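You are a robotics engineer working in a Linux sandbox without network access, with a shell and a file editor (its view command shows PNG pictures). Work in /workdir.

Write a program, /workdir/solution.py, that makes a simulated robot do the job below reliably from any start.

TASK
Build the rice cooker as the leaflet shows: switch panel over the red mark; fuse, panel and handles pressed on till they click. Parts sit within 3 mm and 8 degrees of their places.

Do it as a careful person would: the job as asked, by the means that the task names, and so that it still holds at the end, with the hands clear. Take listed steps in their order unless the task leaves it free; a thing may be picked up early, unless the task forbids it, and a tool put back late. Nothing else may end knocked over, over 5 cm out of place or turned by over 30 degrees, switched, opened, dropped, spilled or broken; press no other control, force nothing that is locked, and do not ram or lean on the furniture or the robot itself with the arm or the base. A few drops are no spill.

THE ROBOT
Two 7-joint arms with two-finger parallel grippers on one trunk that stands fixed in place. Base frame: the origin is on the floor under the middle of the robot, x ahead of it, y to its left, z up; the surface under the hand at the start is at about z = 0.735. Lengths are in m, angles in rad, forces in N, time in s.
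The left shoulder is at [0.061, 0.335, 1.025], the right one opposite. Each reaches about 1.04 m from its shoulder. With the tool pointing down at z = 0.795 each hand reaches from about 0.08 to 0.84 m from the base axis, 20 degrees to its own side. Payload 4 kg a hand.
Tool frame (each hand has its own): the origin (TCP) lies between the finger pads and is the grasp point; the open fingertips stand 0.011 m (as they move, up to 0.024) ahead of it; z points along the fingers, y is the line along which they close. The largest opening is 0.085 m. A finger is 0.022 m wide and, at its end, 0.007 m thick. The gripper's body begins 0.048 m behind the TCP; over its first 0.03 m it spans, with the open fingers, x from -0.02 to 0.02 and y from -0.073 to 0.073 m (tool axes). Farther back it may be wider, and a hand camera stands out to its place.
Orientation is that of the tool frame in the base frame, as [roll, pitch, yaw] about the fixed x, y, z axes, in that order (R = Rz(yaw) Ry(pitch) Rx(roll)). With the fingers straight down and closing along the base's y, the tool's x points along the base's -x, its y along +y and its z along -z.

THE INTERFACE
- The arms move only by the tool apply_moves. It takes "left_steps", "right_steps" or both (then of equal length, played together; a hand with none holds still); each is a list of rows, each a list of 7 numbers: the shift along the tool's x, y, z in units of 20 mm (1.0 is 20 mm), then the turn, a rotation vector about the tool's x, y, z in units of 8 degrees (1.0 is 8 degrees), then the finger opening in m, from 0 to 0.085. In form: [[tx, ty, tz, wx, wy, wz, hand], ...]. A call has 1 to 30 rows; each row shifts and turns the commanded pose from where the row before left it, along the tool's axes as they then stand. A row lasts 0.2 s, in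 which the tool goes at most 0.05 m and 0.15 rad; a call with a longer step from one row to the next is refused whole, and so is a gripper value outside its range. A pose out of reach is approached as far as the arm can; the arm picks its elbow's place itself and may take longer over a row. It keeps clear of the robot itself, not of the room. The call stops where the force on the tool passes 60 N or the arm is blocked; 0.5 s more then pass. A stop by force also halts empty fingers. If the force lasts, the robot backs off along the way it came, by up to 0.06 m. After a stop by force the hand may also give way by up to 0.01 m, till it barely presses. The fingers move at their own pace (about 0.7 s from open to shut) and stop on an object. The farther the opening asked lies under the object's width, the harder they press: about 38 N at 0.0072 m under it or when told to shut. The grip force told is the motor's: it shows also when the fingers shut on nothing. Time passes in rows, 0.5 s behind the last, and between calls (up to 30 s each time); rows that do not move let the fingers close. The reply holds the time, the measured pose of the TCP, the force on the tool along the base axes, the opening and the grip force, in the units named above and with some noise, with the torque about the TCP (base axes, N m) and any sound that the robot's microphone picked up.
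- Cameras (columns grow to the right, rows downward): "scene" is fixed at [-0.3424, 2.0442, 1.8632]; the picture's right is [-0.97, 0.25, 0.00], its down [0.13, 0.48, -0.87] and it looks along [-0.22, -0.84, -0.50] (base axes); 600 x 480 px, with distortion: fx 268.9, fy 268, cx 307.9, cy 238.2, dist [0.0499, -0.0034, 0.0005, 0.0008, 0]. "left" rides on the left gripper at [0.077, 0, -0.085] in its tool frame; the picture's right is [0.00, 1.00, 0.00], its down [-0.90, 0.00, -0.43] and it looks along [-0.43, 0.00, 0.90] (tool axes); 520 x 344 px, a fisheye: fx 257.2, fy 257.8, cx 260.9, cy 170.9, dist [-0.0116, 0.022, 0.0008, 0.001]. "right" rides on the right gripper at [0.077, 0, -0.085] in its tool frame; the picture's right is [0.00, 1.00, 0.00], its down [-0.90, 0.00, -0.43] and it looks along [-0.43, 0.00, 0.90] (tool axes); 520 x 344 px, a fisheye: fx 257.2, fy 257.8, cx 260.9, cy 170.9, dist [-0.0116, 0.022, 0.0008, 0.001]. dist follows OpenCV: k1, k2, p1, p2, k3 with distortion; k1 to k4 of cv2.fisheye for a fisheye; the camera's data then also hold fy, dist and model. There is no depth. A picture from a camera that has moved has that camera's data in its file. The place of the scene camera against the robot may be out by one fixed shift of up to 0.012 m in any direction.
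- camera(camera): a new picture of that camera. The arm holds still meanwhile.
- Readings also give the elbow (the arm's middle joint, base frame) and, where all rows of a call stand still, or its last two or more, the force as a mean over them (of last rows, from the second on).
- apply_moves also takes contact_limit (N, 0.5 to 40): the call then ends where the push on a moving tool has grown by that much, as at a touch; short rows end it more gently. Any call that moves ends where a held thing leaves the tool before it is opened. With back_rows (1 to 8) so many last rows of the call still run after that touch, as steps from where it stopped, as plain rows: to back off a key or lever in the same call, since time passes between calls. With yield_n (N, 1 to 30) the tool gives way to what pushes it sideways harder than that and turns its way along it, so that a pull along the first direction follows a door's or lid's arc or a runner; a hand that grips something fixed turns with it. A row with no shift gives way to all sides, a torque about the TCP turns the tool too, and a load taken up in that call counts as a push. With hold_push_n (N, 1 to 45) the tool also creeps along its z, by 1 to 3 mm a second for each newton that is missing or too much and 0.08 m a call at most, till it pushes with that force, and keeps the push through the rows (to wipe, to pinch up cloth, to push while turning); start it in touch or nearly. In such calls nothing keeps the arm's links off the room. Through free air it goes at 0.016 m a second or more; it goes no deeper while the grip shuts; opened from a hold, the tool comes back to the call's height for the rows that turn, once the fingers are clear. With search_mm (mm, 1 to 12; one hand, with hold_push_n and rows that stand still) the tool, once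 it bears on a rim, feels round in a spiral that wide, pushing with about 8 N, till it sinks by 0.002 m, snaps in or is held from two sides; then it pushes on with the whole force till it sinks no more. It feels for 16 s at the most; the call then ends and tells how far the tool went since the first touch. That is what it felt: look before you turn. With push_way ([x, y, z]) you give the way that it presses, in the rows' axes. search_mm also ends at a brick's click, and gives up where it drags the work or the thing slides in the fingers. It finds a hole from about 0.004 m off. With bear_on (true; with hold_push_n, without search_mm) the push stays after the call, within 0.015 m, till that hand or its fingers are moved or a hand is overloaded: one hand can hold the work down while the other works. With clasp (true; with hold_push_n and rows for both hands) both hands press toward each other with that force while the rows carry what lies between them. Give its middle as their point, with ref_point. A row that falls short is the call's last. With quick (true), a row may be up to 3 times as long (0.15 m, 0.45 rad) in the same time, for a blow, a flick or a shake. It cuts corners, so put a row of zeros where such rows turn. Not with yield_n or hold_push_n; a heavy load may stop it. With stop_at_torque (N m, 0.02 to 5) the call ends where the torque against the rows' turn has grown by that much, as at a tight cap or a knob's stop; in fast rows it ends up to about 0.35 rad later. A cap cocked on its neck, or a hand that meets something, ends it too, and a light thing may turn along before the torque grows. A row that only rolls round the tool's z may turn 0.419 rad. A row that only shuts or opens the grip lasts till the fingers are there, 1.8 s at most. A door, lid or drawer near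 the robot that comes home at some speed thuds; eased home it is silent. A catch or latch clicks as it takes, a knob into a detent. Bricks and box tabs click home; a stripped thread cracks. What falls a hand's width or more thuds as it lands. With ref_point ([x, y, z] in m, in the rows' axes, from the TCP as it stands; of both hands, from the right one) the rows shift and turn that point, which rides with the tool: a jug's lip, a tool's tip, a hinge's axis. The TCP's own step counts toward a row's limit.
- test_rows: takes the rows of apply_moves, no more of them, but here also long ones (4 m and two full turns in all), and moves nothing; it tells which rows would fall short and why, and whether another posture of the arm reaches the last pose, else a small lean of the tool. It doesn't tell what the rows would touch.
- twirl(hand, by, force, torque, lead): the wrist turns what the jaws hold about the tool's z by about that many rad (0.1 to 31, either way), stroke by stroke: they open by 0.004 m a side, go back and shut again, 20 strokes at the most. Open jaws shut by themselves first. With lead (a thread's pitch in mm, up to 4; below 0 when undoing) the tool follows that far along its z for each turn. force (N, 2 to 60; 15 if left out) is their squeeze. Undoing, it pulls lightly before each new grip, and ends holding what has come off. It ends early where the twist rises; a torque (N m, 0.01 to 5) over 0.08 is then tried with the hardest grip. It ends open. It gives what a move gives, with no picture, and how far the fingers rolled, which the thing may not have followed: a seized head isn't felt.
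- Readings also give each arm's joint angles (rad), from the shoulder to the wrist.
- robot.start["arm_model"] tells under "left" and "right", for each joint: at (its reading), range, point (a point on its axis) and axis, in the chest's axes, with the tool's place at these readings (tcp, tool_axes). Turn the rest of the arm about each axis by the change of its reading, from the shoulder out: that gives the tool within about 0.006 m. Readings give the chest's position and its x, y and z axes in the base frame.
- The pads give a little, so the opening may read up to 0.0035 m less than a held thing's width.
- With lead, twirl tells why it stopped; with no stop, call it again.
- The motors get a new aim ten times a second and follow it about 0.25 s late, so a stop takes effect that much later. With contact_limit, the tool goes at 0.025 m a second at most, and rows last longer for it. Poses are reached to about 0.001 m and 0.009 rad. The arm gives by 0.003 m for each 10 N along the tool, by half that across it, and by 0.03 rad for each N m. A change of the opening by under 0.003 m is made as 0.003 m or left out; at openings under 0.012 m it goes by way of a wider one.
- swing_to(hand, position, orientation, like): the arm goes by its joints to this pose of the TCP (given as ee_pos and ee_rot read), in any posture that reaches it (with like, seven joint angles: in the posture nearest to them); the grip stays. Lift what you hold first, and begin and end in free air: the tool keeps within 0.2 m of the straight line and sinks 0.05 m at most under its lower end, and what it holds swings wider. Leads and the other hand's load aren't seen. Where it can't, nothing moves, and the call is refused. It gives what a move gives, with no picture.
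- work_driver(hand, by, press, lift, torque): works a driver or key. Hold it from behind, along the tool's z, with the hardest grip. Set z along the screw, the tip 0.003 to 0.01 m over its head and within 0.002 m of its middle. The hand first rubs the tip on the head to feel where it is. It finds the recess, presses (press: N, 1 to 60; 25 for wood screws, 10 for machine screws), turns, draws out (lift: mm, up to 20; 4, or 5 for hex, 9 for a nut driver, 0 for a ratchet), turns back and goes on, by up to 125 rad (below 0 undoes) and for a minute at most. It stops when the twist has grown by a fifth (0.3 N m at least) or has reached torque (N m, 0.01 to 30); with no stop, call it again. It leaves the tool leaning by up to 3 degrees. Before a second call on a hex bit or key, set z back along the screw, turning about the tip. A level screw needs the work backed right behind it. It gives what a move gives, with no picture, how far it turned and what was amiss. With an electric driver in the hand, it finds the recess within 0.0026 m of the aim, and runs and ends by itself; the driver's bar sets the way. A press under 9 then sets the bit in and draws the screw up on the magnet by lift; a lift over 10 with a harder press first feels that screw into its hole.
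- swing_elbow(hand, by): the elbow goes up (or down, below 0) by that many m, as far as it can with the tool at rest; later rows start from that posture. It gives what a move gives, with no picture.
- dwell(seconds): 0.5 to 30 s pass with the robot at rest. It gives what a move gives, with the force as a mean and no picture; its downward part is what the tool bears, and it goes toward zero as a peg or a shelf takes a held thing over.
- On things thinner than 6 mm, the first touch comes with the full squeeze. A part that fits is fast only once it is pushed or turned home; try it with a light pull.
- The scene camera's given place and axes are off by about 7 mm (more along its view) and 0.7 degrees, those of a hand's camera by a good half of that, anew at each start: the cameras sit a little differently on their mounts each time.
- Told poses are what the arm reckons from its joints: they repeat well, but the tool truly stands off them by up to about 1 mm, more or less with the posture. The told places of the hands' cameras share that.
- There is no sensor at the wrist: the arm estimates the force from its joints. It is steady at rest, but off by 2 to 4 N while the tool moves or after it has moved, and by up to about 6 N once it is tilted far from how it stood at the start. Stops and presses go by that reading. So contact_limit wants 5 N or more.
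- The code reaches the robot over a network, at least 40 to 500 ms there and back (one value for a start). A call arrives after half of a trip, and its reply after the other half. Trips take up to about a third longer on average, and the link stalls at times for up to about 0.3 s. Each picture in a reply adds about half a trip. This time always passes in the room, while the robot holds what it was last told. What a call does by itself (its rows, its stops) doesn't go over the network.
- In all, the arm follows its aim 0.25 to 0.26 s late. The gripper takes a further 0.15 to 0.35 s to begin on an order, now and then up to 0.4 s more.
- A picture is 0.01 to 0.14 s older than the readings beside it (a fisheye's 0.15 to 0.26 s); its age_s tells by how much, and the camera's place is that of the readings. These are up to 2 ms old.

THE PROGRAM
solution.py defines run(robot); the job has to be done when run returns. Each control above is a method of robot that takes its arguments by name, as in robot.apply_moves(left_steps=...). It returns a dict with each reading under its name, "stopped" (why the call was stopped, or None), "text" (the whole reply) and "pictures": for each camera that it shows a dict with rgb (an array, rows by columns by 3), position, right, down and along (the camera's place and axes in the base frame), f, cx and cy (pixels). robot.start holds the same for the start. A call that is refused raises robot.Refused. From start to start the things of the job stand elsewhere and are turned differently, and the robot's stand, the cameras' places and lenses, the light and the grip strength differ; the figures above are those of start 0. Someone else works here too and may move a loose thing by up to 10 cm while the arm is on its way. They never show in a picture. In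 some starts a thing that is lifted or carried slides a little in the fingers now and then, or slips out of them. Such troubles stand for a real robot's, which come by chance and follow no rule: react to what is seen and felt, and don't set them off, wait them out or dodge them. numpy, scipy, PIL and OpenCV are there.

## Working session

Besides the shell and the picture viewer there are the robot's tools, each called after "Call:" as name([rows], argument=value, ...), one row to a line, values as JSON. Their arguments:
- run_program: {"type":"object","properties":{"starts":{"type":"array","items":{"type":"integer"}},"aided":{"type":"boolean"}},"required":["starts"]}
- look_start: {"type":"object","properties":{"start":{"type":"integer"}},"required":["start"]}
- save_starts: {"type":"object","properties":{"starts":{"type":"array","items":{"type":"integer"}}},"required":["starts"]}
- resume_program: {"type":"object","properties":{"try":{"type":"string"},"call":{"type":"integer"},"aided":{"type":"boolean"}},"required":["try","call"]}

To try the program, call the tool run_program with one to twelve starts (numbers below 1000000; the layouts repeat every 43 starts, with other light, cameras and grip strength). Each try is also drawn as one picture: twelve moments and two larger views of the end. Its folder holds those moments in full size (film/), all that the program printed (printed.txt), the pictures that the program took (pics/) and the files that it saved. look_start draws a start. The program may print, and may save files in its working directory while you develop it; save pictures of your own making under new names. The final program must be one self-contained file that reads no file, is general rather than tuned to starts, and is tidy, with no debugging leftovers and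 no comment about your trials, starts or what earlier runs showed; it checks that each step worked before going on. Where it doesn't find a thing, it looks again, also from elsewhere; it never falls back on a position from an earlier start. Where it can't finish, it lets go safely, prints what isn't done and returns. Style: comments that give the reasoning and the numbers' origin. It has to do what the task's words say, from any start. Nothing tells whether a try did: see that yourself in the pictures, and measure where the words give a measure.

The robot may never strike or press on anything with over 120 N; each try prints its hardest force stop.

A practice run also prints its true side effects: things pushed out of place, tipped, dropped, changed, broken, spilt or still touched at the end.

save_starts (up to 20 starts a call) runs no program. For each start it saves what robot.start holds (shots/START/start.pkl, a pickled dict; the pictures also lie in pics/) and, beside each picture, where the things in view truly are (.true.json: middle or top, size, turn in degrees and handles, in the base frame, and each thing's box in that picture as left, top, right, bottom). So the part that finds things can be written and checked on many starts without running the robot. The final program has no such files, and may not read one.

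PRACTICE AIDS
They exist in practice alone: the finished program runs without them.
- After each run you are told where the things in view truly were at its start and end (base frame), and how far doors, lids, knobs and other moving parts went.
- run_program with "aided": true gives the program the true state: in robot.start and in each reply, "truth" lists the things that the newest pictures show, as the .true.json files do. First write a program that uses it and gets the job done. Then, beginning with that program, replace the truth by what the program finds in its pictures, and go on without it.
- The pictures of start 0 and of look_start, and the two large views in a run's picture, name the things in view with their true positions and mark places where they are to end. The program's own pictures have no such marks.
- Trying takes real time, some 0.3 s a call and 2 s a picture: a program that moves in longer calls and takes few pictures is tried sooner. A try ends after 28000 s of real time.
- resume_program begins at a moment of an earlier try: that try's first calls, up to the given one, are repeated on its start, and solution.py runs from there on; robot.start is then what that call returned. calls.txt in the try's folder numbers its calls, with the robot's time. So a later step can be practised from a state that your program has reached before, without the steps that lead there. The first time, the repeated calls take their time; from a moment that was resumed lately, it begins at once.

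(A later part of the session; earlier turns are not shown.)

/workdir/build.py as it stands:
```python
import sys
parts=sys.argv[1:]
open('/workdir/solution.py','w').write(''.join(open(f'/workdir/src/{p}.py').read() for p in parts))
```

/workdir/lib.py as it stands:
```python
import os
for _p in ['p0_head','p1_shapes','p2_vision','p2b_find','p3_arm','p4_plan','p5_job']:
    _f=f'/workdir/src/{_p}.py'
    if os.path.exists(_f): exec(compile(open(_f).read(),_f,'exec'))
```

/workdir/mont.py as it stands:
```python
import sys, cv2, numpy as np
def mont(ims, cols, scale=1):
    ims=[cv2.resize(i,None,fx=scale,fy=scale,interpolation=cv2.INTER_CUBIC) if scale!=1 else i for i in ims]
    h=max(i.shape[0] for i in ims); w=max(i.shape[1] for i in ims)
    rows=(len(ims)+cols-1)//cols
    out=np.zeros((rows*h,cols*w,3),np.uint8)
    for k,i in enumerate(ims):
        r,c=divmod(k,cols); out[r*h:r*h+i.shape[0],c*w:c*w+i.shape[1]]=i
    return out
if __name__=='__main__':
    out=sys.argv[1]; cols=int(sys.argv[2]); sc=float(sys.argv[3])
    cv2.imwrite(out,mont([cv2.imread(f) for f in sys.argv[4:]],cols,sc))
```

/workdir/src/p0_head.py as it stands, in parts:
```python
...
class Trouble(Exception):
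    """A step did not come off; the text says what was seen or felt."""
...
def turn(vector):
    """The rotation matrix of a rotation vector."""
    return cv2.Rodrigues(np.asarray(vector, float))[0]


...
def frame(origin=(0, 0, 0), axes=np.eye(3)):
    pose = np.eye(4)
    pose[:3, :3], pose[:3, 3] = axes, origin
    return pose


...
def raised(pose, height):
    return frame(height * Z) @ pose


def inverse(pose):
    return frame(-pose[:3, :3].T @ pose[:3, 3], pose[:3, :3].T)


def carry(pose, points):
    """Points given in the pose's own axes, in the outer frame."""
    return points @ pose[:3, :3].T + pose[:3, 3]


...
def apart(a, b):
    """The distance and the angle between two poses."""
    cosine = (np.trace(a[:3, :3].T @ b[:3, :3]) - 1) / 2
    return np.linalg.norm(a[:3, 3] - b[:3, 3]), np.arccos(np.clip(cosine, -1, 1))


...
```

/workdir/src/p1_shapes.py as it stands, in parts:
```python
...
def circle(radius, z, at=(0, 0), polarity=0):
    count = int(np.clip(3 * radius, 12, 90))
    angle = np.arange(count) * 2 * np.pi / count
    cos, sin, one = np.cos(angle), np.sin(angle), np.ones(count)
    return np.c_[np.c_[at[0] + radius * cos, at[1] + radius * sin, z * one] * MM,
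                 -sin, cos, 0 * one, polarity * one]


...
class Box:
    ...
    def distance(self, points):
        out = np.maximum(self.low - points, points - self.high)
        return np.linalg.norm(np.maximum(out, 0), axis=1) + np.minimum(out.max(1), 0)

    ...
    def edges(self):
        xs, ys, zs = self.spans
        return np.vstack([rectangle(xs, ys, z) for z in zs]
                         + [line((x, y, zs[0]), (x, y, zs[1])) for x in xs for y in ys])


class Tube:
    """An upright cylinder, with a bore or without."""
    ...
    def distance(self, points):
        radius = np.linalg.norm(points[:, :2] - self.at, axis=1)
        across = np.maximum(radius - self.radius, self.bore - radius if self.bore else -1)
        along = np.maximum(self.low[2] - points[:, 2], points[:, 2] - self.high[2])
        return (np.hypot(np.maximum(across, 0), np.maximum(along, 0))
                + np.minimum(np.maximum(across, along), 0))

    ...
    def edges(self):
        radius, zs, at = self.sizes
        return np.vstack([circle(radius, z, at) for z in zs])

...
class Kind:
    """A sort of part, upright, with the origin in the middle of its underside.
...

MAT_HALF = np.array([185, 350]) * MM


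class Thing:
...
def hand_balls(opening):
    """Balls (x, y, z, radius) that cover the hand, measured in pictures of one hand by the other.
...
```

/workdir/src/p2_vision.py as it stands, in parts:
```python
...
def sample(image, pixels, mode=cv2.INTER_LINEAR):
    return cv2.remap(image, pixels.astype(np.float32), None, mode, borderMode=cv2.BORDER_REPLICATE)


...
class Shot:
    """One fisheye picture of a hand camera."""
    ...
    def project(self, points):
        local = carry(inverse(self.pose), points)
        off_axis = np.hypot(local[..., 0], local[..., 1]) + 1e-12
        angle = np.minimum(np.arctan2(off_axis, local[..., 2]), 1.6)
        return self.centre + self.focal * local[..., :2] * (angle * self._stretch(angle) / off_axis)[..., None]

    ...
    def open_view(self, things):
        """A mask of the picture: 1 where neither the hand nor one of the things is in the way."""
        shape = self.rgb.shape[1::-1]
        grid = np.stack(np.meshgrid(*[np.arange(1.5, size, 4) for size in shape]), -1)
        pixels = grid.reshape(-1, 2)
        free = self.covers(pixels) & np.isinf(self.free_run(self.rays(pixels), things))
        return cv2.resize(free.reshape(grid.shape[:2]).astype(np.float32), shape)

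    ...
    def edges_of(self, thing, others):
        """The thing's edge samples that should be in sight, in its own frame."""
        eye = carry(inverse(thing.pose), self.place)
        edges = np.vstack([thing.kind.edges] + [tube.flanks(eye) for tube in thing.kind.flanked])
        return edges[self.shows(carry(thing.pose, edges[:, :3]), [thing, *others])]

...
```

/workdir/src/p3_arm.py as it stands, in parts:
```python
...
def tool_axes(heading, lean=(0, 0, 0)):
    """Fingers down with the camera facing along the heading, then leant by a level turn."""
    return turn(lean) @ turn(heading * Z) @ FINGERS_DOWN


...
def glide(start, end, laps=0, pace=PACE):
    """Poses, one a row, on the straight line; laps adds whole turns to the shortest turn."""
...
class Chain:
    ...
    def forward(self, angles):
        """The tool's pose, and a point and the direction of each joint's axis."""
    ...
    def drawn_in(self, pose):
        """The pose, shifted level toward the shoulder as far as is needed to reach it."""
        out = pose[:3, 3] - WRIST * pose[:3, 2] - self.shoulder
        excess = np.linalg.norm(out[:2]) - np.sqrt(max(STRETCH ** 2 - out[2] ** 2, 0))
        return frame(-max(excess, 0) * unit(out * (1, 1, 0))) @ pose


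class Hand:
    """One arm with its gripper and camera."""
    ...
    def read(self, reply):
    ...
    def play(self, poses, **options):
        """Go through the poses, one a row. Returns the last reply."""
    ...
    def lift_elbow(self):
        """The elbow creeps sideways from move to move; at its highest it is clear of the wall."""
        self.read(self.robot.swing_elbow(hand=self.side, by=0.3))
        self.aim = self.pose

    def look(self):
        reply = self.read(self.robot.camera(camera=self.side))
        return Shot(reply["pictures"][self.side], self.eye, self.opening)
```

View /workdir/v/a.png

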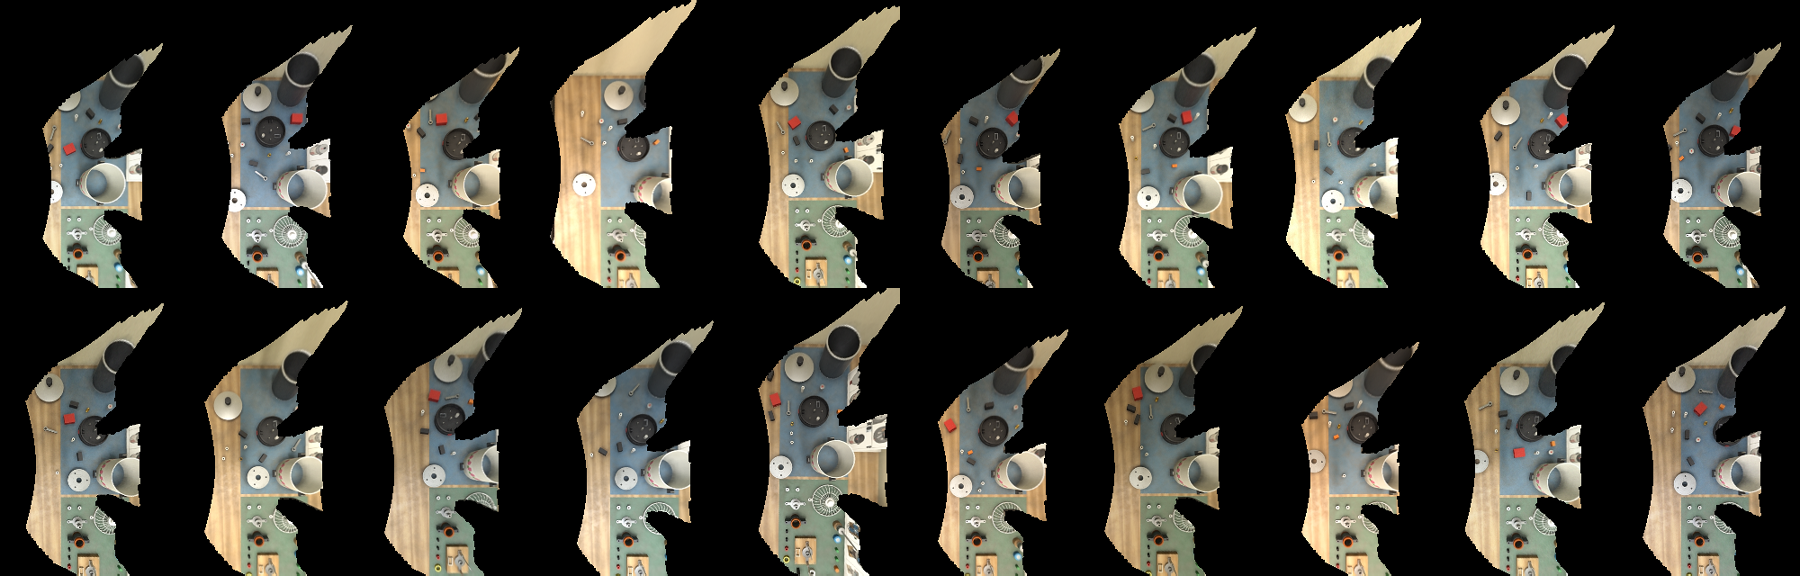

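```bash
cd /workdir && cat > src/p2b_find.py <<'EOF'


# ---------------------------------------------------------------- finding things

class Area:
    """A grid of level places, for pictures redrawn as if from straight above."""

    def __init__(self, low, high, cell):
        self.cell = cell
        self.places = np.stack(np.meshgrid(*map(np.arange, low, high, (cell, cell))), -1)

    def pixels(self, shot, z):
        """Where the shot shows each place at that height (worked out coarsely, then spread)."""
        shape = self.places.shape[1::-1]
        coarse = cv2.resize(self.places, (shape[0] // 3, shape[1] // 3))
        return cv2.resize(shot.project(np.dstack([coarse, np.full(coarse.shape[:2], z)])), shape)


MAT_COLOUR = np.array([98, 122, 140])         # every camera's colours are scaled to show it so


def find_mat(shots):
    """The pose of the blue mat, or None; the cameras' colour casts are set by it."""
    area = Area((0.1, -0.9), (1.1, 0.7), 5 * MM)
    votes = np.zeros(area.places.shape[:2], np.float32)
    for shot in shots:
        pixels = area.pixels(shot, BENCH_Z)
        rgb = sample(cv2.GaussianBlur(shot.rgb, (0, 0), 1), pixels)
        red, green, blue = np.moveaxis(np.log(rgb + 4.0), -1, 0)
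        seen = (sample(shot.open_view([]), pixels) > 0.5) & (rgb[..., 1] > 70)
        # Whatever the cast, the mat is the bluest large thing; wood is 0.6 less blue in the log.
        blueness = blue - red - np.percentile((blue - red)[seen], 95)
        mat = seen & (blueness > -0.13)
        votes += mat.astype(float) - (seen & (blueness < -0.5))
        shot.eye.gain = MAT_COLOUR / np.median(rgb[mat], axis=0)
    best, pose = 0.25, None                   # a quarter of the mat must have been seen
    offsets = np.stack(np.meshgrid(*[np.arange(-80, 81) * area.cell] * 2), -1)
    for heading in np.arange(-20, 21) * DEG:
        inside = np.all(np.abs(offsets @ turn(heading * Z)[:2, :2]) < MAT_HALF, axis=-1)
        score = cv2.filter2D(votes, -1, np.float32(inside / inside.sum()), borderType=cv2.BORDER_CONSTANT)
        if score.max() > best:
            place = area.places[np.unravel_index(score.argmax(), score.shape)]
            best, pose = score.max(), frame((*place, BENCH_Z), turn(heading * Z))
    return pose
EOF
cat > tm.py <<'EOF'
from lib import *
import pickle,time
for s in range(20):
    st=pickle.load(open(f'shots/{s}/start.pkl','rb'))
    shots=[Shot(st['pictures'][h],Eye(),0.085) for h in('left','right')]
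    t=time.time();p=find_mat(shots)
    print(s,p[:2,3].round(3),round(np.arctan2(p[1,0],p[0,0])/DEG),[x.eye.gain.round(2) for x in shots],round(time.time()-t,1))
EOF
python tm.py
```

```text
0 [ 0.62 -0.11] 0 [array([0.93, 0.97, 1.05]), array([0.79, 0.85, 0.96])] 0.2
1 [ 0.615 -0.105] 0 [array([0.88, 0.95, 0.99]), array([0.92, 0.96, 1.  ])] 0.2
2 [ 0.62 -0.1 ] 0 [array([0.87, 0.98, 1.17]), array([0.63, 0.72, 0.85])] 0.2
3 [ 0.615 -0.105] 0 [array([0.71, 0.8 , 0.9 ]), array([0.78, 0.88, 0.97])] 0.2
4 [ 0.665 -0.15 ] 0 [array([0.97, 1.06, 1.22]), array([0.77, 0.89, 1.09])] 0.2
5 [ 0.615 -0.115] 0 [array([1.15, 1.27, 1.43]), array([0.95, 1.05, 1.18])] 0.2
6 [ 0.62  -0.105] 0 [array([0.92, 1.  , 1.13]), array([0.83, 0.88, 0.97])] 0.2
7 [ 0.615 -0.105] 0 [array([0.78, 0.86, 0.98]), array([0.78, 0.88, 1.  ])] 0.2
8 [ 0.665 -0.105] 0 [array([0.84, 0.92, 1.03]), array([1.01, 1.07, 1.18])] 0.2
9 [ 0.615 -0.11 ] 0 [array([1.04, 1.11, 1.22]), array([0.89, 0.95, 1.04])] 0.2
10 [ 0.62  -0.105] 0 [array([1.02, 1.09, 1.18]), array([0.91, 0.97, 1.08])] 0.2
11 [ 0.62  -0.105] 0 [array([0.9 , 0.98, 1.13]), array([0.92, 0.99, 1.13])] 0.2
12 [ 0.665 -0.155] 0 [array([1.04, 1.1 , 1.17]), array([1.01, 1.1 , 1.2 ])] 0.2
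13 [ 0.67  -0.105] 0 [array([1.04, 1.09, 1.15]), array([1.02, 1.13, 1.26])] 0.2
14 [ 0.615 -0.215] 0 [array([1.01, 1.08, 1.18]), array([0.92, 1.01, 1.09])] 0.2
15 [ 0.615 -0.11 ] 0 [array([0.92, 1.04, 1.19]), array([0.84, 0.94, 1.08])] 0.2
16 [ 0.615 -0.11 ] 0 [array([1.1 , 1.22, 1.41]), array([0.91, 0.98, 1.12])] 0.2
17 [ 0.665 -0.105] 0 [array([0.79, 0.92, 1.08]), array([0.74, 0.86, 0.96])] 0.2
18 [ 0.615 -0.11 ] 0 [array([0.95, 1.01, 1.09]), array([0.78, 0.92, 1.04])] 0.2
19 [ 0.62  -0.105] 0 [array([1.03, 1.11, 1.15]), array([1.1 , 1.16, 1.22])] 0.2
```

```bash
cd /workdir && python - <<'EOF'
p='/workdir/src/p1_shapes.py'
s=open(p).read()
s=s.replace('''MAT_HALF = np.array([185, 350]) * MM
''','''def obstacle(name, solid):
    return Kind(name, [solid], [solid.edges()], None, 1)


# The furniture keeps its place around the middle of the blue mat (x ahead, y to the left).
MAT_HALF = np.array([185, 350]) * MM
WALL = obstacle("wall", Box((-700, 700), (-500, -385), (-100, 900)))
NEXT_PLACE = obstacle("next workplace", Box((-200, 400), (375, 1000), (0, 70)))
LEAFLET = obstacle("leaflet", Box((0, 60), (-215, 215), (0, 340)))
LEAFLET_ON_MAT = frame((175 * MM, 0, 0), turn(37 * DEG * Y))
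IDLE_HAND = obstacle("other hand", Tube(105, (-30, 400)))
''')
open(p,'w').write(s)
EOF
cat > src/p4_plan.py <<'EOF'


# ---------------------------------------------------------------- ways through the room

WIDE_BERTH = 18 * MM    # kept from everything on the way over the bench


class Bench:
    """All that is known to stand on and around the bench."""

    def __init__(self, mat, hands):
        self.mat, self.hands, self.things = mat, hands, []
        self.furniture = [Thing(WALL, mat), Thing(NEXT_PLACE, mat), Thing(LEAFLET, mat @ LEAFLET_ON_MAT)]

    def besides(self, *things):
        return [thing for thing in self.things if thing not in things]

    def gap(self, hand, poses, balls, ignore=None):
        """The least distance (up to 30 mm) of these balls, riding on the tool, from anything."""
        poses = np.array(poses)
        points = (balls[:, :3] @ poses[:, :3, :3].transpose(0, 2, 1) + poses[:, None, :3, 3]).reshape(-1, 3)
        radii = np.tile(balls[:, 3], len(poses))
        idle = [Thing(IDLE_HAND, frame(other.pose[:3, 3])) for other in self.hands if other is not hand]
        least = min(30 * MM, (points[:, 2] - radii).min() - BENCH_Z)
        for thing in self.besides(ignore) + self.furniture + idle:
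            local = carry(inverse(thing.pose), points)
            near = np.maximum(thing.kind.low - local, local - thing.kind.high).max(1) - radii < least
            if near.any():
                least = min(least, (thing.distance(points[near]) - radii[near]).min())
        return least

    def follow(self, hand, angles, poses, spare):
        """The joint angles after these poses, or None if a joint or the wall is in the way."""
        if max(map(hand.chain.stretch, poses)) > STRETCH + 3 * MM:
            return None
        result = hand.chain.follow(angles, poses, spare)
        if result and self.furniture[0].distance(result[1]).min() > 70 * MM:
            return result[0]
        return None

    def way(self, hand, start, angles, goal, opening, load=None, hold=None, spare=0.05):
        """Legs (up, over, down) as low as is safe, and the joint angles at their end; or None."""
        balls = hand_balls(opening)
        if load:
            balls = np.vstack([balls, np.c_[carry(hold, load.kind.skin), np.zeros(len(load.kind.skin))]])

        def clear(first, last, laps, margin):
            return self.gap(hand, [first] + glide(first, last, laps, 12 * MM), balls, load) >= margin

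        tight = min(0.5 * MM, self.gap(hand, [start, goal], balls, load) - 0.5 * MM)
        for laps in (0, 1, -1):
            if self.follow(hand, angles, [*map(hand.chain.drawn_in, glide(start, goal, laps))], spare) is None:
                continue
            for level in np.arange(min(start[2, 3], goal[2, 3]), BENCH_Z + 0.36, 15 * MM):
                first, last = (hand.chain.drawn_in(raised(pose, max(level - pose[2, 3], 0)))
                               for pose in (start, goal))
                if not (clear(first, last, laps, WIDE_BERTH) and clear(start, first, 0, tight)
                        and clear(last, goal, 0, tight)):
                    continue
                legs = [glide(start, first), [*map(hand.chain.drawn_in, glide(first, last, laps))],
                        glide(last, goal)]
                legs = [leg for leg, before in zip(legs, (start, first, last))
                        if not np.allclose(leg[-1], before, atol=1e-4)]
                end = self.follow(hand, angles, sum(legs, [start]), spare)
                if end is not None:
                    return legs, end
        return None
EOF
cat > src/p5_job.py <<'EOF'


# ---------------------------------------------------------------- the job

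# Where the right hand looks from (x and y from the mat's middle in mm, heading in degrees);
# the left hand does so in mirror image. At this height a picture spans the bench's depth.
LOOKOUTS = [(-140, -195, 90), (10, 5, 90), (-70, -45, 180), (10, -175, 270)]
LOOKOUT_HEIGHT = 240 * MM
PARKING = {"left": (-270, 520, -90), "right": (-290, -245, 90)}


class Job:
    def __init__(self, robot):
        self.robot = robot
        self.left, self.right = self.hands = [Hand(robot, side) for side in ("left", "right")]
        self.first_shots = [Shot(robot.start["pictures"][hand.side], hand.eye, OPEN) for hand in self.hands]
        self.bench = Bench(find_mat(self.first_shots), self.hands)

    def over_mat(self, x, y, heading):
        return self.bench.mat @ frame((x * MM, y * MM, LOOKOUT_HEIGHT), tool_axes(heading * DEG))

    def travel(self, hand, goal):
        way = self.bench.way(hand, hand.aim, hand.angles, goal, hand.asked, hand.load, hand.hold)
        if way is None:
            raise Trouble(f"the {hand.side} hand has no clear way")
        for leg in way[0]:
            hand.play(leg)
            if hand.stopped:
                raise Trouble(f"the {hand.side} hand was stopped on its way: {hand.stopped}")

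    def park(self, hand):
        self.travel(hand, self.over_mat(*PARKING[hand.side]))

    def survey(self):
        shots = []
        self.park(self.left)
        for hand, side in ((self.right, 1), (self.left, -1)):
            hand.lift_elbow()
            print(hand.side, hand.angles, hand.chain.forward(hand.angles)[1][3])
            for x, y, heading in LOOKOUTS:
                self.travel(hand, hand.chain.drawn_in(self.over_mat(x, side * y, side * heading)))
                hand.play([hand.aim] * 2)
                shots.append(hand.look())
                print(hand.side, hand.angles, apart(hand.pose, hand.aim))
            self.park(hand)
            print(hand.side, hand.angles, hand.chain.forward(hand.angles)[1][3])
            hand.lift_elbow()
            print(hand.side, hand.angles, hand.chain.forward(hand.angles)[1][3])
        return shots


def run(robot):
    Job(robot).survey()
EOF
cat > src/dev.py <<'EOF'


# ================================================================ development hooks (not in the final file)
import pickle, traceback
LOG = []


class Spy:
    def __init__(self, robot):
        self._robot, self.start, self.Refused = robot, robot.start, robot.Refused
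        self.calls = 0
        self.last = robot.start
        self.truth = {}
        LOG.append(("start", {}, robot.start))

    def __getattr__(self, name):
        def call(**kw):
            reply = getattr(self._robot, name)(**kw)
            self.calls += 1
            self.last = reply
            LOG.append((name, {k: v for k, v in kw.items() if not k.endswith("_steps")}, reply))
            return reply
        return call


_run = run


def run(robot):
    global SPY
    SPY = Spy(robot)
    np.set_printoptions(precision=4, suppress=True, linewidth=200)
    try:
        _run(SPY)
    except Exception:
        print(traceback.format_exc())
    with open("log.pkl", "wb") as f:
        pickle.dump(LOG, f)
EOF
python build.py p0_head p1_shapes p2_vision p2b_find p3_arm p4_plan p5_job dev; python -c "import solution"
```

```text
(no output)
```

Call:
run_program(starts=[2], aided=true)

```text
start 2: the program ran to its end; ended at 20 s after 7 calls; force stops 0; side effects: none; picture: runs/008_start2/film.png
truly, at the start (base frame, m): rice cooker base middle [0.635, -0.089, 0.748], turned -86.0 degrees; ceramic post middle [0.405, 0.075, 0.746], turned 158.0 degrees; ceramic post middle [0.752, -0.171, 0.746], turned 128.0 degrees; switch arm middle [0.49, -0.24, 0.739], turned -2.0 degrees; sensor spring middle [0.683, -0.223, 0.741], turned 172.0 degrees; heating plate middle [0.471, 0.179, 0.745], turned -178.0 degrees; pot sensor middle [0.373, -0.185, 0.743], turned -18.0 degrees; rice cooker shell middle [0.675, 0.123, 0.785], turned -88.0 degrees; inner pot middle [0.715, -0.384, 0.78], turned -90.0 degrees; rice cooker lid middle [0.465, -0.403, 0.756], turned 152.0 degrees; thermal fuse middle [0.447, 0.047, 0.741], turned -175.0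 degrees; switch panel middle [0.547, -0.223, 0.743], turned -95.0 degrees; side handle middle [0.751, -0.247, 0.744], turned -133.0 degrees; side handle middle [0.44, -0.154, 0.744], turned 139.0 degrees; steel thumb nut middle [0.535, 0.313, 0.741], turned -90.0 degrees; steel thumb nut middle [0.48, 0.313, 0.741], turned -90.0 degrees
truly, at the end (base frame, m): rice cooker base middle [0.635, -0.089, 0.748], turned -86.0 degrees; ceramic post middle [0.405, 0.075, 0.746], turned 158.0 degrees; ceramic post middle [0.752, -0.171, 0.746], turned 128.0 degrees; ceramic post middle [0.775, -0.044, 0.746], turned -128.0 degrees; switch arm middle [0.49, -0.24, 0.739], turned -2.0 degrees; sensor spring middle [0.683, -0.223, 0.741], turned 172.0 degrees; heating plate middle [0.471, 0.179, 0.745], turned -178.0 degrees; pot sensor middle [0.373, -0.185, 0.743], turned -18.0 degrees; rice cooker shell middle [0.675, 0.123, 0.785], turned -88.0 degrees; inner pot middle [0.715, -0.384, 0.78], turned -90.0 degrees; rice cooker lid middle [0.465, -0.403, 0.756], turned 152.0 degrees; thermal fuse middle [0.447, 0.047, 0.741], turned -175.0 degrees; switch panel middle [0.547, -0.223, 0.743], turned -95.0 degrees; side handle middle [0.751, -0.247, 0.744], turned -133.0 degrees; side handle middle [0.44, -0.154, 0.744], turned 139.0 degrees; steel thumb nut middle [0.48, 0.313, 0.741], turned -90.0 degrees
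right [-0.225  0.344 -0.586  1.428  0.19   1.428  2.779] [ 0.1937 -0.3672  1.4219]
Traceback (most recent call last):
  File "solution.py", line 928, in run
    _run(SPY)
    ~~~~^^^^^
  File "solution.py", line 894, in run
    Job(robot).survey()
    ~~~~~~~~~~~~~~~~~^^
  File "solution.py", line 884, in survey
    shots.append(hand.look())
                 ~~~~~~~~~^^
  File "solution.py", line 773, in look
    reply = self.read(self.robot.camera(camera=self.side))
  File "solution.py", line 733, in read
    self.pose = frame(own("ee_pos"), Rotation.from_euler("xyz", own("ee_rot")).as_matrix())
                      ~~~^^^^^^^^^^
  File "solution.py", line 731, in own
    return np.array(reply[f"{self.side}_{name}"])
                    ~~~~~^^^^^^^^^^^^^^^^^^^^^^^
KeyError: 'right_ee_pos'
```

```bash
cd /workdir && python - <<'EOF'
p='/workdir/src/p3_arm.py'
s=open(p).read()
s=s.replace('''        reply = self.read(self.robot.camera(camera=self.side))
        return Shot(reply["pictures"][self.side], self.eye, self.opening)''','''        return Shot(self.robot.camera(camera=self.side)["pictures"][self.side], self.eye, self.opening)''')
open(p,'w').write(s)
EOF
python build.py p0_head p1_shapes p2_vision p2b_find p3_arm p4_plan p5_job dev; python -c "
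import pickle
L=pickle.load(open('runs/008_start2/log.pkl','rb'))
for n,k,r in L[1:]: print(n,k,[x for x in r],r['text'][:700] if n!='apply_moves' else '')
"
```

```text
apply_moves {} ['stopped', 'text', 'time_s', 'left_ee_pos', 'left_ee_rot', 'left_ft_force', 'left_torque', 'left_opening', 'left_grip_force', 'left_joint angles', 'left_elbow', 'right_ee_pos', 'right_ee_rot', 'right_ft_force', 'right_torque', 'right_opening', 'right_grip_force', 'right_joint angles', 'right_elbow', "left joints allow a turn about the tool's z of", 'chest position', 'chest axes', 'truth', 'pictures'] 
apply_moves {} ['stopped', 'text', 'time_s', 'left_ee_pos', 'left_ee_rot', 'left_ft_force', 'left_torque', 'left_opening', 'left_grip_force', 'left_joint angles', 'left_elbow', 'right_ee_pos', 'right_ee_rot', 'right_ft_force', 'right_torque', 'right_opening', 'right_grip_force', 'right_joint angles', 'right_elbow', "left joints allow a turn about the tool's z of", 'chest position', 'chest axes', 'truth', 'pictures'] 
swing_elbow {'hand': 'right', 'by': 0.3} ['stopped', 'text', 'time_s', 'left_ee_pos', 'left_ee_rot', 'left_ft_force', 'left_torque', 'left_opening', 'left_grip_force', 'left_joint angles', 'left_elbow', 'right_ee_pos', 'right_ee_rot', 'right_ft_force', 'right_torque', 'right_opening', 'right_grip_force', 'right_joint angles', 'right_elbow', 'right hand out of reach, approached as far as the arm can', 'chest position', 'chest axes', 'truth', 'pictures'] time_s: 10.0
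left_ee_pos: [0.3502, 0.4201, 0.9743]
left_ee_rot: [3.14, -0.005, 1.567]
left_ft_force: [1.1, -2.0, -0.8]
left_torque: [0.65, -0.01, -0.29]
left_opening: 0.0853
left_grip_force: 0.1
left_joint angles: [0.045, 0.072, 0.374, 2.039, -0.026, 1.033, -1.227]
left_elbow: [0.0929, 0.3339, 1.4439]
right_ee_pos: [0.4824, -0.2509, 1.0689]
right_ee_rot: [3.141, 0.0, 3.141]
right_ft_force: [2.2, 0.0, 0.8]
right_torque: [-0.01, 0.27, -0.04]
right_opening: 0.0853
right_grip_force: 0.1
right_joint angles: [-0.225, 0.344, -0.586, 1.428, 0.19, 1.428, 2.779]
right_elbow: [0.194, -0.367, 1.422]
right hand out of reach, approached as far as the arm can: row 1
chest position: [0.0001, -0.0, 1.0246]
c
apply_moves {} ['stopped', 'text', 'time_s', 'left_ee_pos', 'left_ee_rot', 'left_ft_force', 'left_torque', 'left_opening', 'left_grip_force', 'left_joint angles', 'left_elbow', 'right_ee_pos', 'right_ee_rot', 'right_ft_force', 'right_torque', 'right_opening', 'right_grip_force', 'right_joint angles', 'right_elbow', "right joints allow a turn about the tool's z of", 'chest position', 'chest axes', 'truth', 'pictures'] 
apply_moves {} ['stopped', 'text', 'time_s', 'left_ee_pos', 'left_ee_rot', 'left_ft_force', 'left_torque', 'left_opening', 'left_grip_force', 'left_joint angles', 'left_elbow', 'right_ee_pos', 'right_ee_rot', 'right_ft_force', 'right_torque', 'right_opening', 'right_grip_force', 'right_joint angles', 'right_elbow', "right joints allow a turn about the tool's z of", 'chest position', 'chest axes', 'truth', 'pictures'] 
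apply_moves {} ['stopped', 'text', 'time_s', 'left_ee_pos', 'left_ee_rot', 'left_ft_force', 'left_mean force', 'left_torque', 'left_opening', 'left_grip_force', 'left_joint angles', 'left_elbow', 'right_ee_pos', 'right_ee_rot', 'right_ft_force', 'right_mean force', 'right_torque', 'right_opening', 'right_grip_force', 'right_joint angles', 'right_elbow', "right joints allow a turn about the tool's z of", 'chest position', 'chest axes', 'truth', 'pictures'] 
camera {'camera': 'right'} ['stopped', 'text', 'taken', 'truth', 'pictures'] taken
```

Call:
run_program(starts=[2], aided=true)

```text
start 2: the program ran to its end; ended at 65 s after 34 calls; force stops 0; side effects: none; picture: runs/009_start2/film.png
truly, at the start (base frame, m): rice cooker base middle [0.635, -0.089, 0.748], turned -86.0 degrees; ceramic post middle [0.405, 0.075, 0.746], turned 158.0 degrees; ceramic post middle [0.752, -0.171, 0.746], turned 128.0 degrees; switch arm middle [0.49, -0.24, 0.739], turned -2.0 degrees; sensor spring middle [0.683, -0.223, 0.741], turned 172.0 degrees; heating plate middle [0.471, 0.179, 0.745], turned -178.0 degrees; pot sensor middle [0.373, -0.185, 0.743], turned -18.0 degrees; rice cooker shell middle [0.675, 0.123, 0.785], turned -88.0 degrees; inner pot middle [0.715, -0.384, 0.78], turned -90.0 degrees; rice cooker lid middle [0.465, -0.403, 0.756], turned 152.0 degrees; thermal fuse middle [0.447, 0.047, 0.741], turned -175.0 degrees; switch panel middle [0.547, -0.223, 0.743], turned -95.0 degrees; side handle middle [0.751, -0.247, 0.744], turned -133.0 degrees; side handle middle [0.44, -0.154, 0.744], turned 139.0 degrees; steel thumb nut middle [0.535, 0.313, 0.741], turned -90.0 degrees; steel thumb nut middle [0.48, 0.313,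 0.741], turned -90.0 degrees
truly, at the end (base frame, m): rice cooker base middle [0.635, -0.089, 0.748], turned -86.0 degrees; ceramic post middle [0.405, 0.075, 0.746], turned 158.0 degrees; ceramic post middle [0.752, -0.171, 0.746], turned 128.0 degrees; ceramic post middle [0.775, -0.044, 0.746], turned -128.0 degrees; switch arm middle [0.49, -0.24, 0.739], turned -2.0 degrees; sensor spring middle [0.683, -0.223, 0.741], turned 172.0 degrees; heating plate middle [0.471, 0.179, 0.745], turned -178.0 degrees; pot sensor middle [0.373, -0.185, 0.743], turned -18.0 degrees; rice cooker shell middle [0.675, 0.123, 0.785], turned -88.0 degrees; inner pot middle [0.715, -0.384, 0.78], turned -90.0 degrees; rice cooker lid middle [0.465, -0.403, 0.756], turned 152.0 degrees; thermal fuse middle [0.447, 0.047, 0.741], turned -175.0 degrees; switch panel middle [0.547, -0.223, 0.743], turned -95.0 degrees; side handle middle [0.751, -0.247, 0.744], turned -133.0 degrees; side handle middle [0.44, -0.154, 0.744], turned 139.0 degrees; steel thumb nut middle [0.48, 0.313, 0.741], turned -90.0 degrees
right [-0.225  0.344 -0.586  1.428  0.19   1.428  2.779] [ 0.1937 -0.3672  1.4219]
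right [ 0.314  0.344  0.319  1.695 -0.117  1.124 -1.536] (np.float64(0.0009265611825454688), np.float64(0.0028490569321905834))
right [ 0.496  0.812  0.274  0.867 -0.197  1.487 -1.861] (np.float64(0.0004900175379510687), np.float64(0.0017534947180752063))
right [ 0.311  0.565 -0.082  1.319  0.045  1.257 -0.393] (np.float64(0.0003385400640984263), np.float64(0.00119678653056488))
right [-0.11   0.719 -0.422  1.098  0.276  1.372  1.299] (np.float64(0.00046724759228941603), np.float64(0.004018396249173296))
right [ 0.059 -0.003  0.124  2.115 -0.003  1.03  -1.508] [ 0.0599 -0.3354  1.4454]
right [ 0.059 -0.002  0.124  2.114 -0.003  1.031 -1.506] [ 0.0603 -0.3353  1.4454]
left [ 0.045  0.072  0.374  2.039 -0.026  1.033 -1.227] [0.0929 0.3344 1.4441]
left [ 0.604  0.466  0.152  1.485 -0.075  1.197 -2.009] (np.float64(0.0008376865463880828), np.float64(0.0015486796892100493))
left [ 0.674  1.049  0.159  0.361 -0.14   1.738 -2.194] (np.float64(0.0006106612506220118), np.float64(0.0041523661035084165))
left [ 0.625  0.834 -0.099  0.817  0.072  1.494 -0.695] (np.float64(0.0006873863542433669), np.float64(0.0007500000000520102))
left [ 0.276  0.859 -0.401  0.819  0.302  1.506  0.997] (np.float64(0.0007660011830932457), np.float64(0.004964843212838542))
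left [-0.065  0.072  0.26   2.039 -0.024  1.035 -1.236] [0.0916 0.3377 1.4441]
left [-0.065  0.07   0.258  2.039 -0.023  1.033 -1.236] [0.0907 0.3376 1.4442]
```

```bash
cd /workdir && cat > dl.py <<'EOF'
from lib import *
import pickle,glob,time
from mont import mont
np.set_printoptions(precision=4,suppress=True,linewidth=200)
def load(run):
    d=glob.glob(f'/workdir/runs/{run:03d}_*')[0]
    L=pickle.load(open(d+'/log.pkl','rb'))
    eyes={'left':Eye(),'right':Eye()};shots=[];last=None
    for i,(n,k,r) in enumerate(L):
        if 'left_opening' in r: last=r
        for h in('left','right'):
            if h in r.get('pictures',{}):
                s=Shot(r['pictures'][h],eyes[h],last[h+'_opening']);s.side=h;s.truth=r.get('truth');s.call=i;shots.append(s)
    return L,shots
NAMES={'rice cooker base':BASE,'ceramic post':POST,'switch arm':LEVER,'sensor spring':SPRING,'heating plate':PLATE,'pot sensor':SENSOR,'rice cooker shell':SHELL,'inner pot':POT,'rice cooker lid':LID,'thermal fuse':FUSE,'switch panel':PANEL,'side handle':HANDLE}
def truths(shots):
    out=[]
    for s in shots:
        for t in s.truth or []:
            if t['name'] in NAMES and not any(o['name']==t['name'] and np.linalg.norm(np.subtract(o['centre'],t['centre']))<.01 for o in out): out.append(t)
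    return out
def draw(shot,things,scale=2,others=None,col=(0,255,0)):
    im=cv2.resize(shot.rgb[...,::-1],None,fx=scale,fy=scale,interpolation=cv2.INTER_CUBIC)
    for t in things:
        e=shot.edges_of(t,[o for o in (others or things) if o is not t])
        if len(e):
            for p in shot.project(carry(t.pose,e[:,:3])):
                cv2.circle(im,tuple(np.round(((p+.5)*scale-.5)*16).astype(int)),10,col,-1,cv2.LINE_AA,4)
    return im
EOF
python -c "
from dl import *
L,shots=load(9)
print(shots[2].truth[:2], L[0][2]['right_joint angles'])
cv2.imwrite('v/a.png',mont([s.rgb[...,::-1] for s in shots],4,0.95))
"
```

```text
[{'name': 'rice cooker base', 'centre': [0.635, -0.089, 0.748], 'size': [0.162, 0.163, 0.026], 'yaw': -86.0, 'tilt': 0, 'foot_top_z': [0.735, 0.761]}, {'name': 'ceramic post', 'centre': [0.405, 0.075, 0.746], 'size': [0.016, 0.015, 0.022], 'yaw': 158.0, 'tilt': 0, 'foot_top_z': [0.735, 0.757]}] [-0.447, 0.443, -0.981, 1.419, 0.367, 1.471, 2.616]
```

View /workdir/v/a.png

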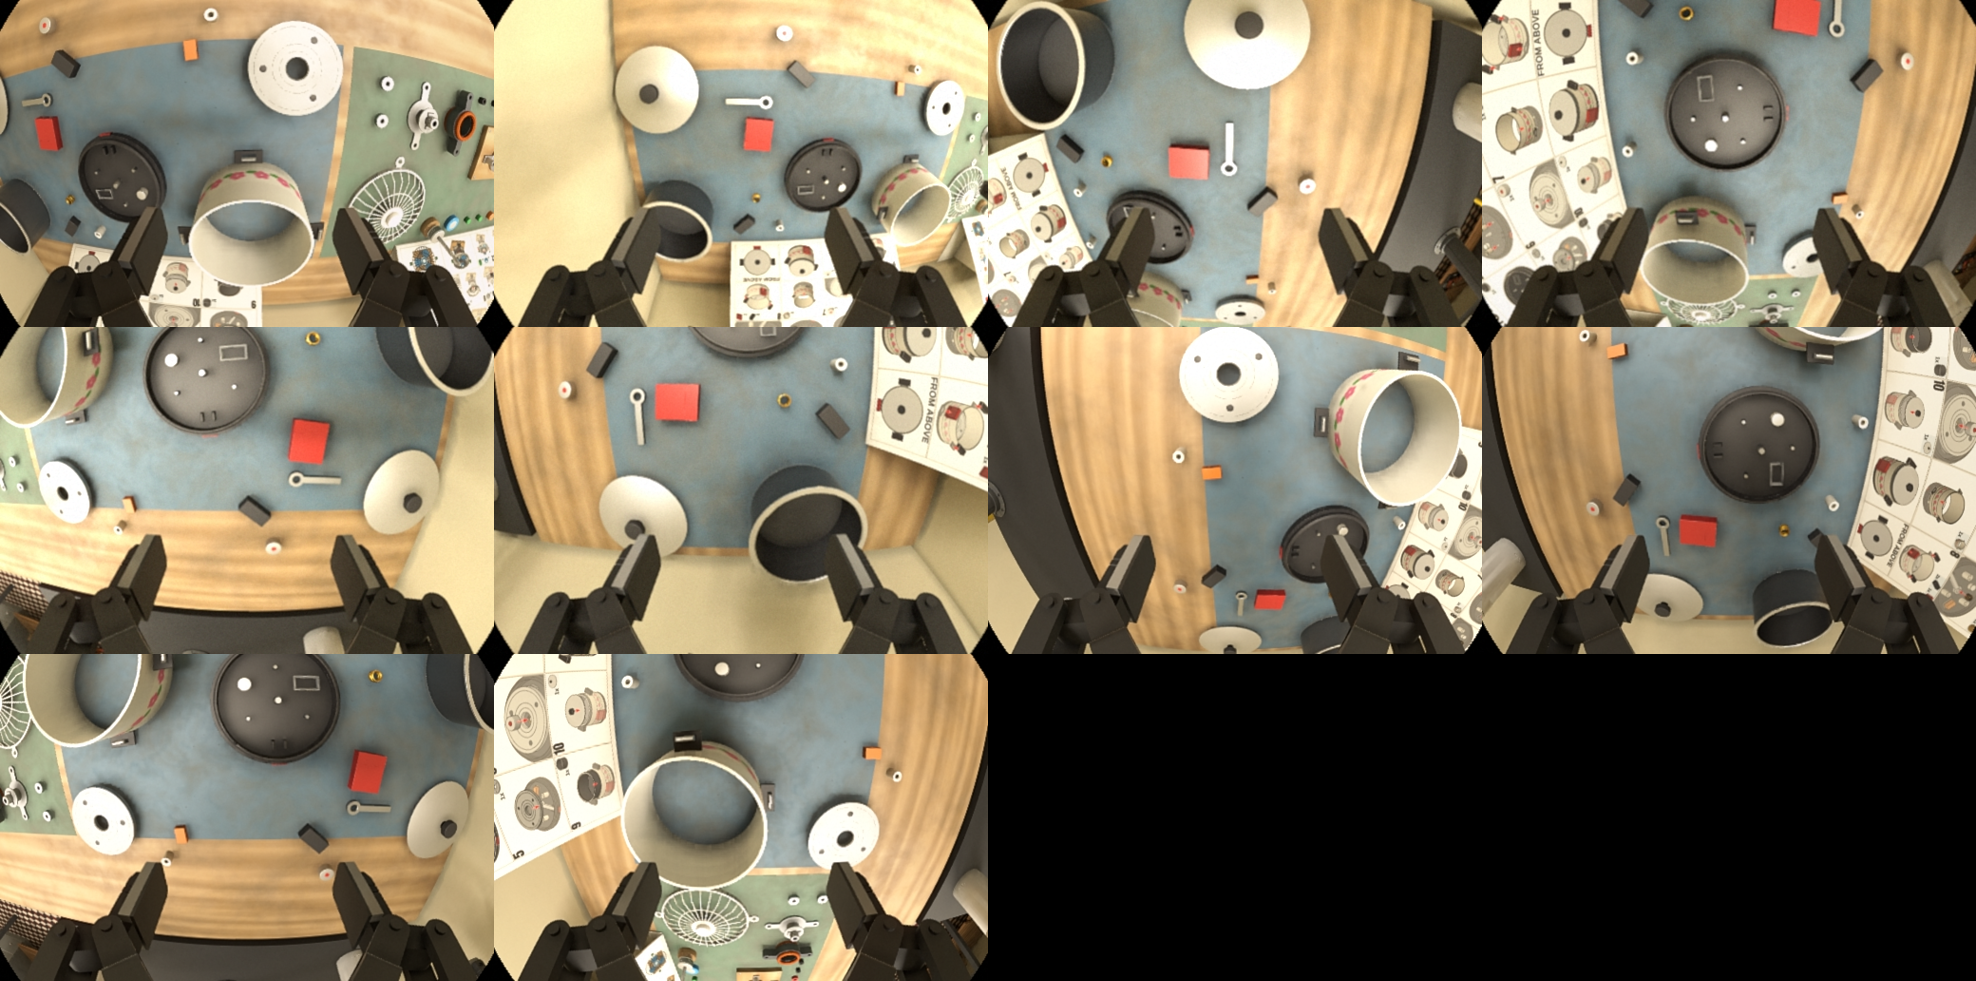

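```bash
cd /workdir && python - <<'EOF'
p='/workdir/src/p5_job.py'
s=open(p).read()
s=''.join(l for l in s.splitlines(True) if 'print(' not in l and 'lift_elbow' not in l)
open(p,'w').write(s)
EOF
python build.py p0_head p1_shapes p2_vision p2b_find p3_arm p4_plan p5_job dev
```

```text
(no output)
```

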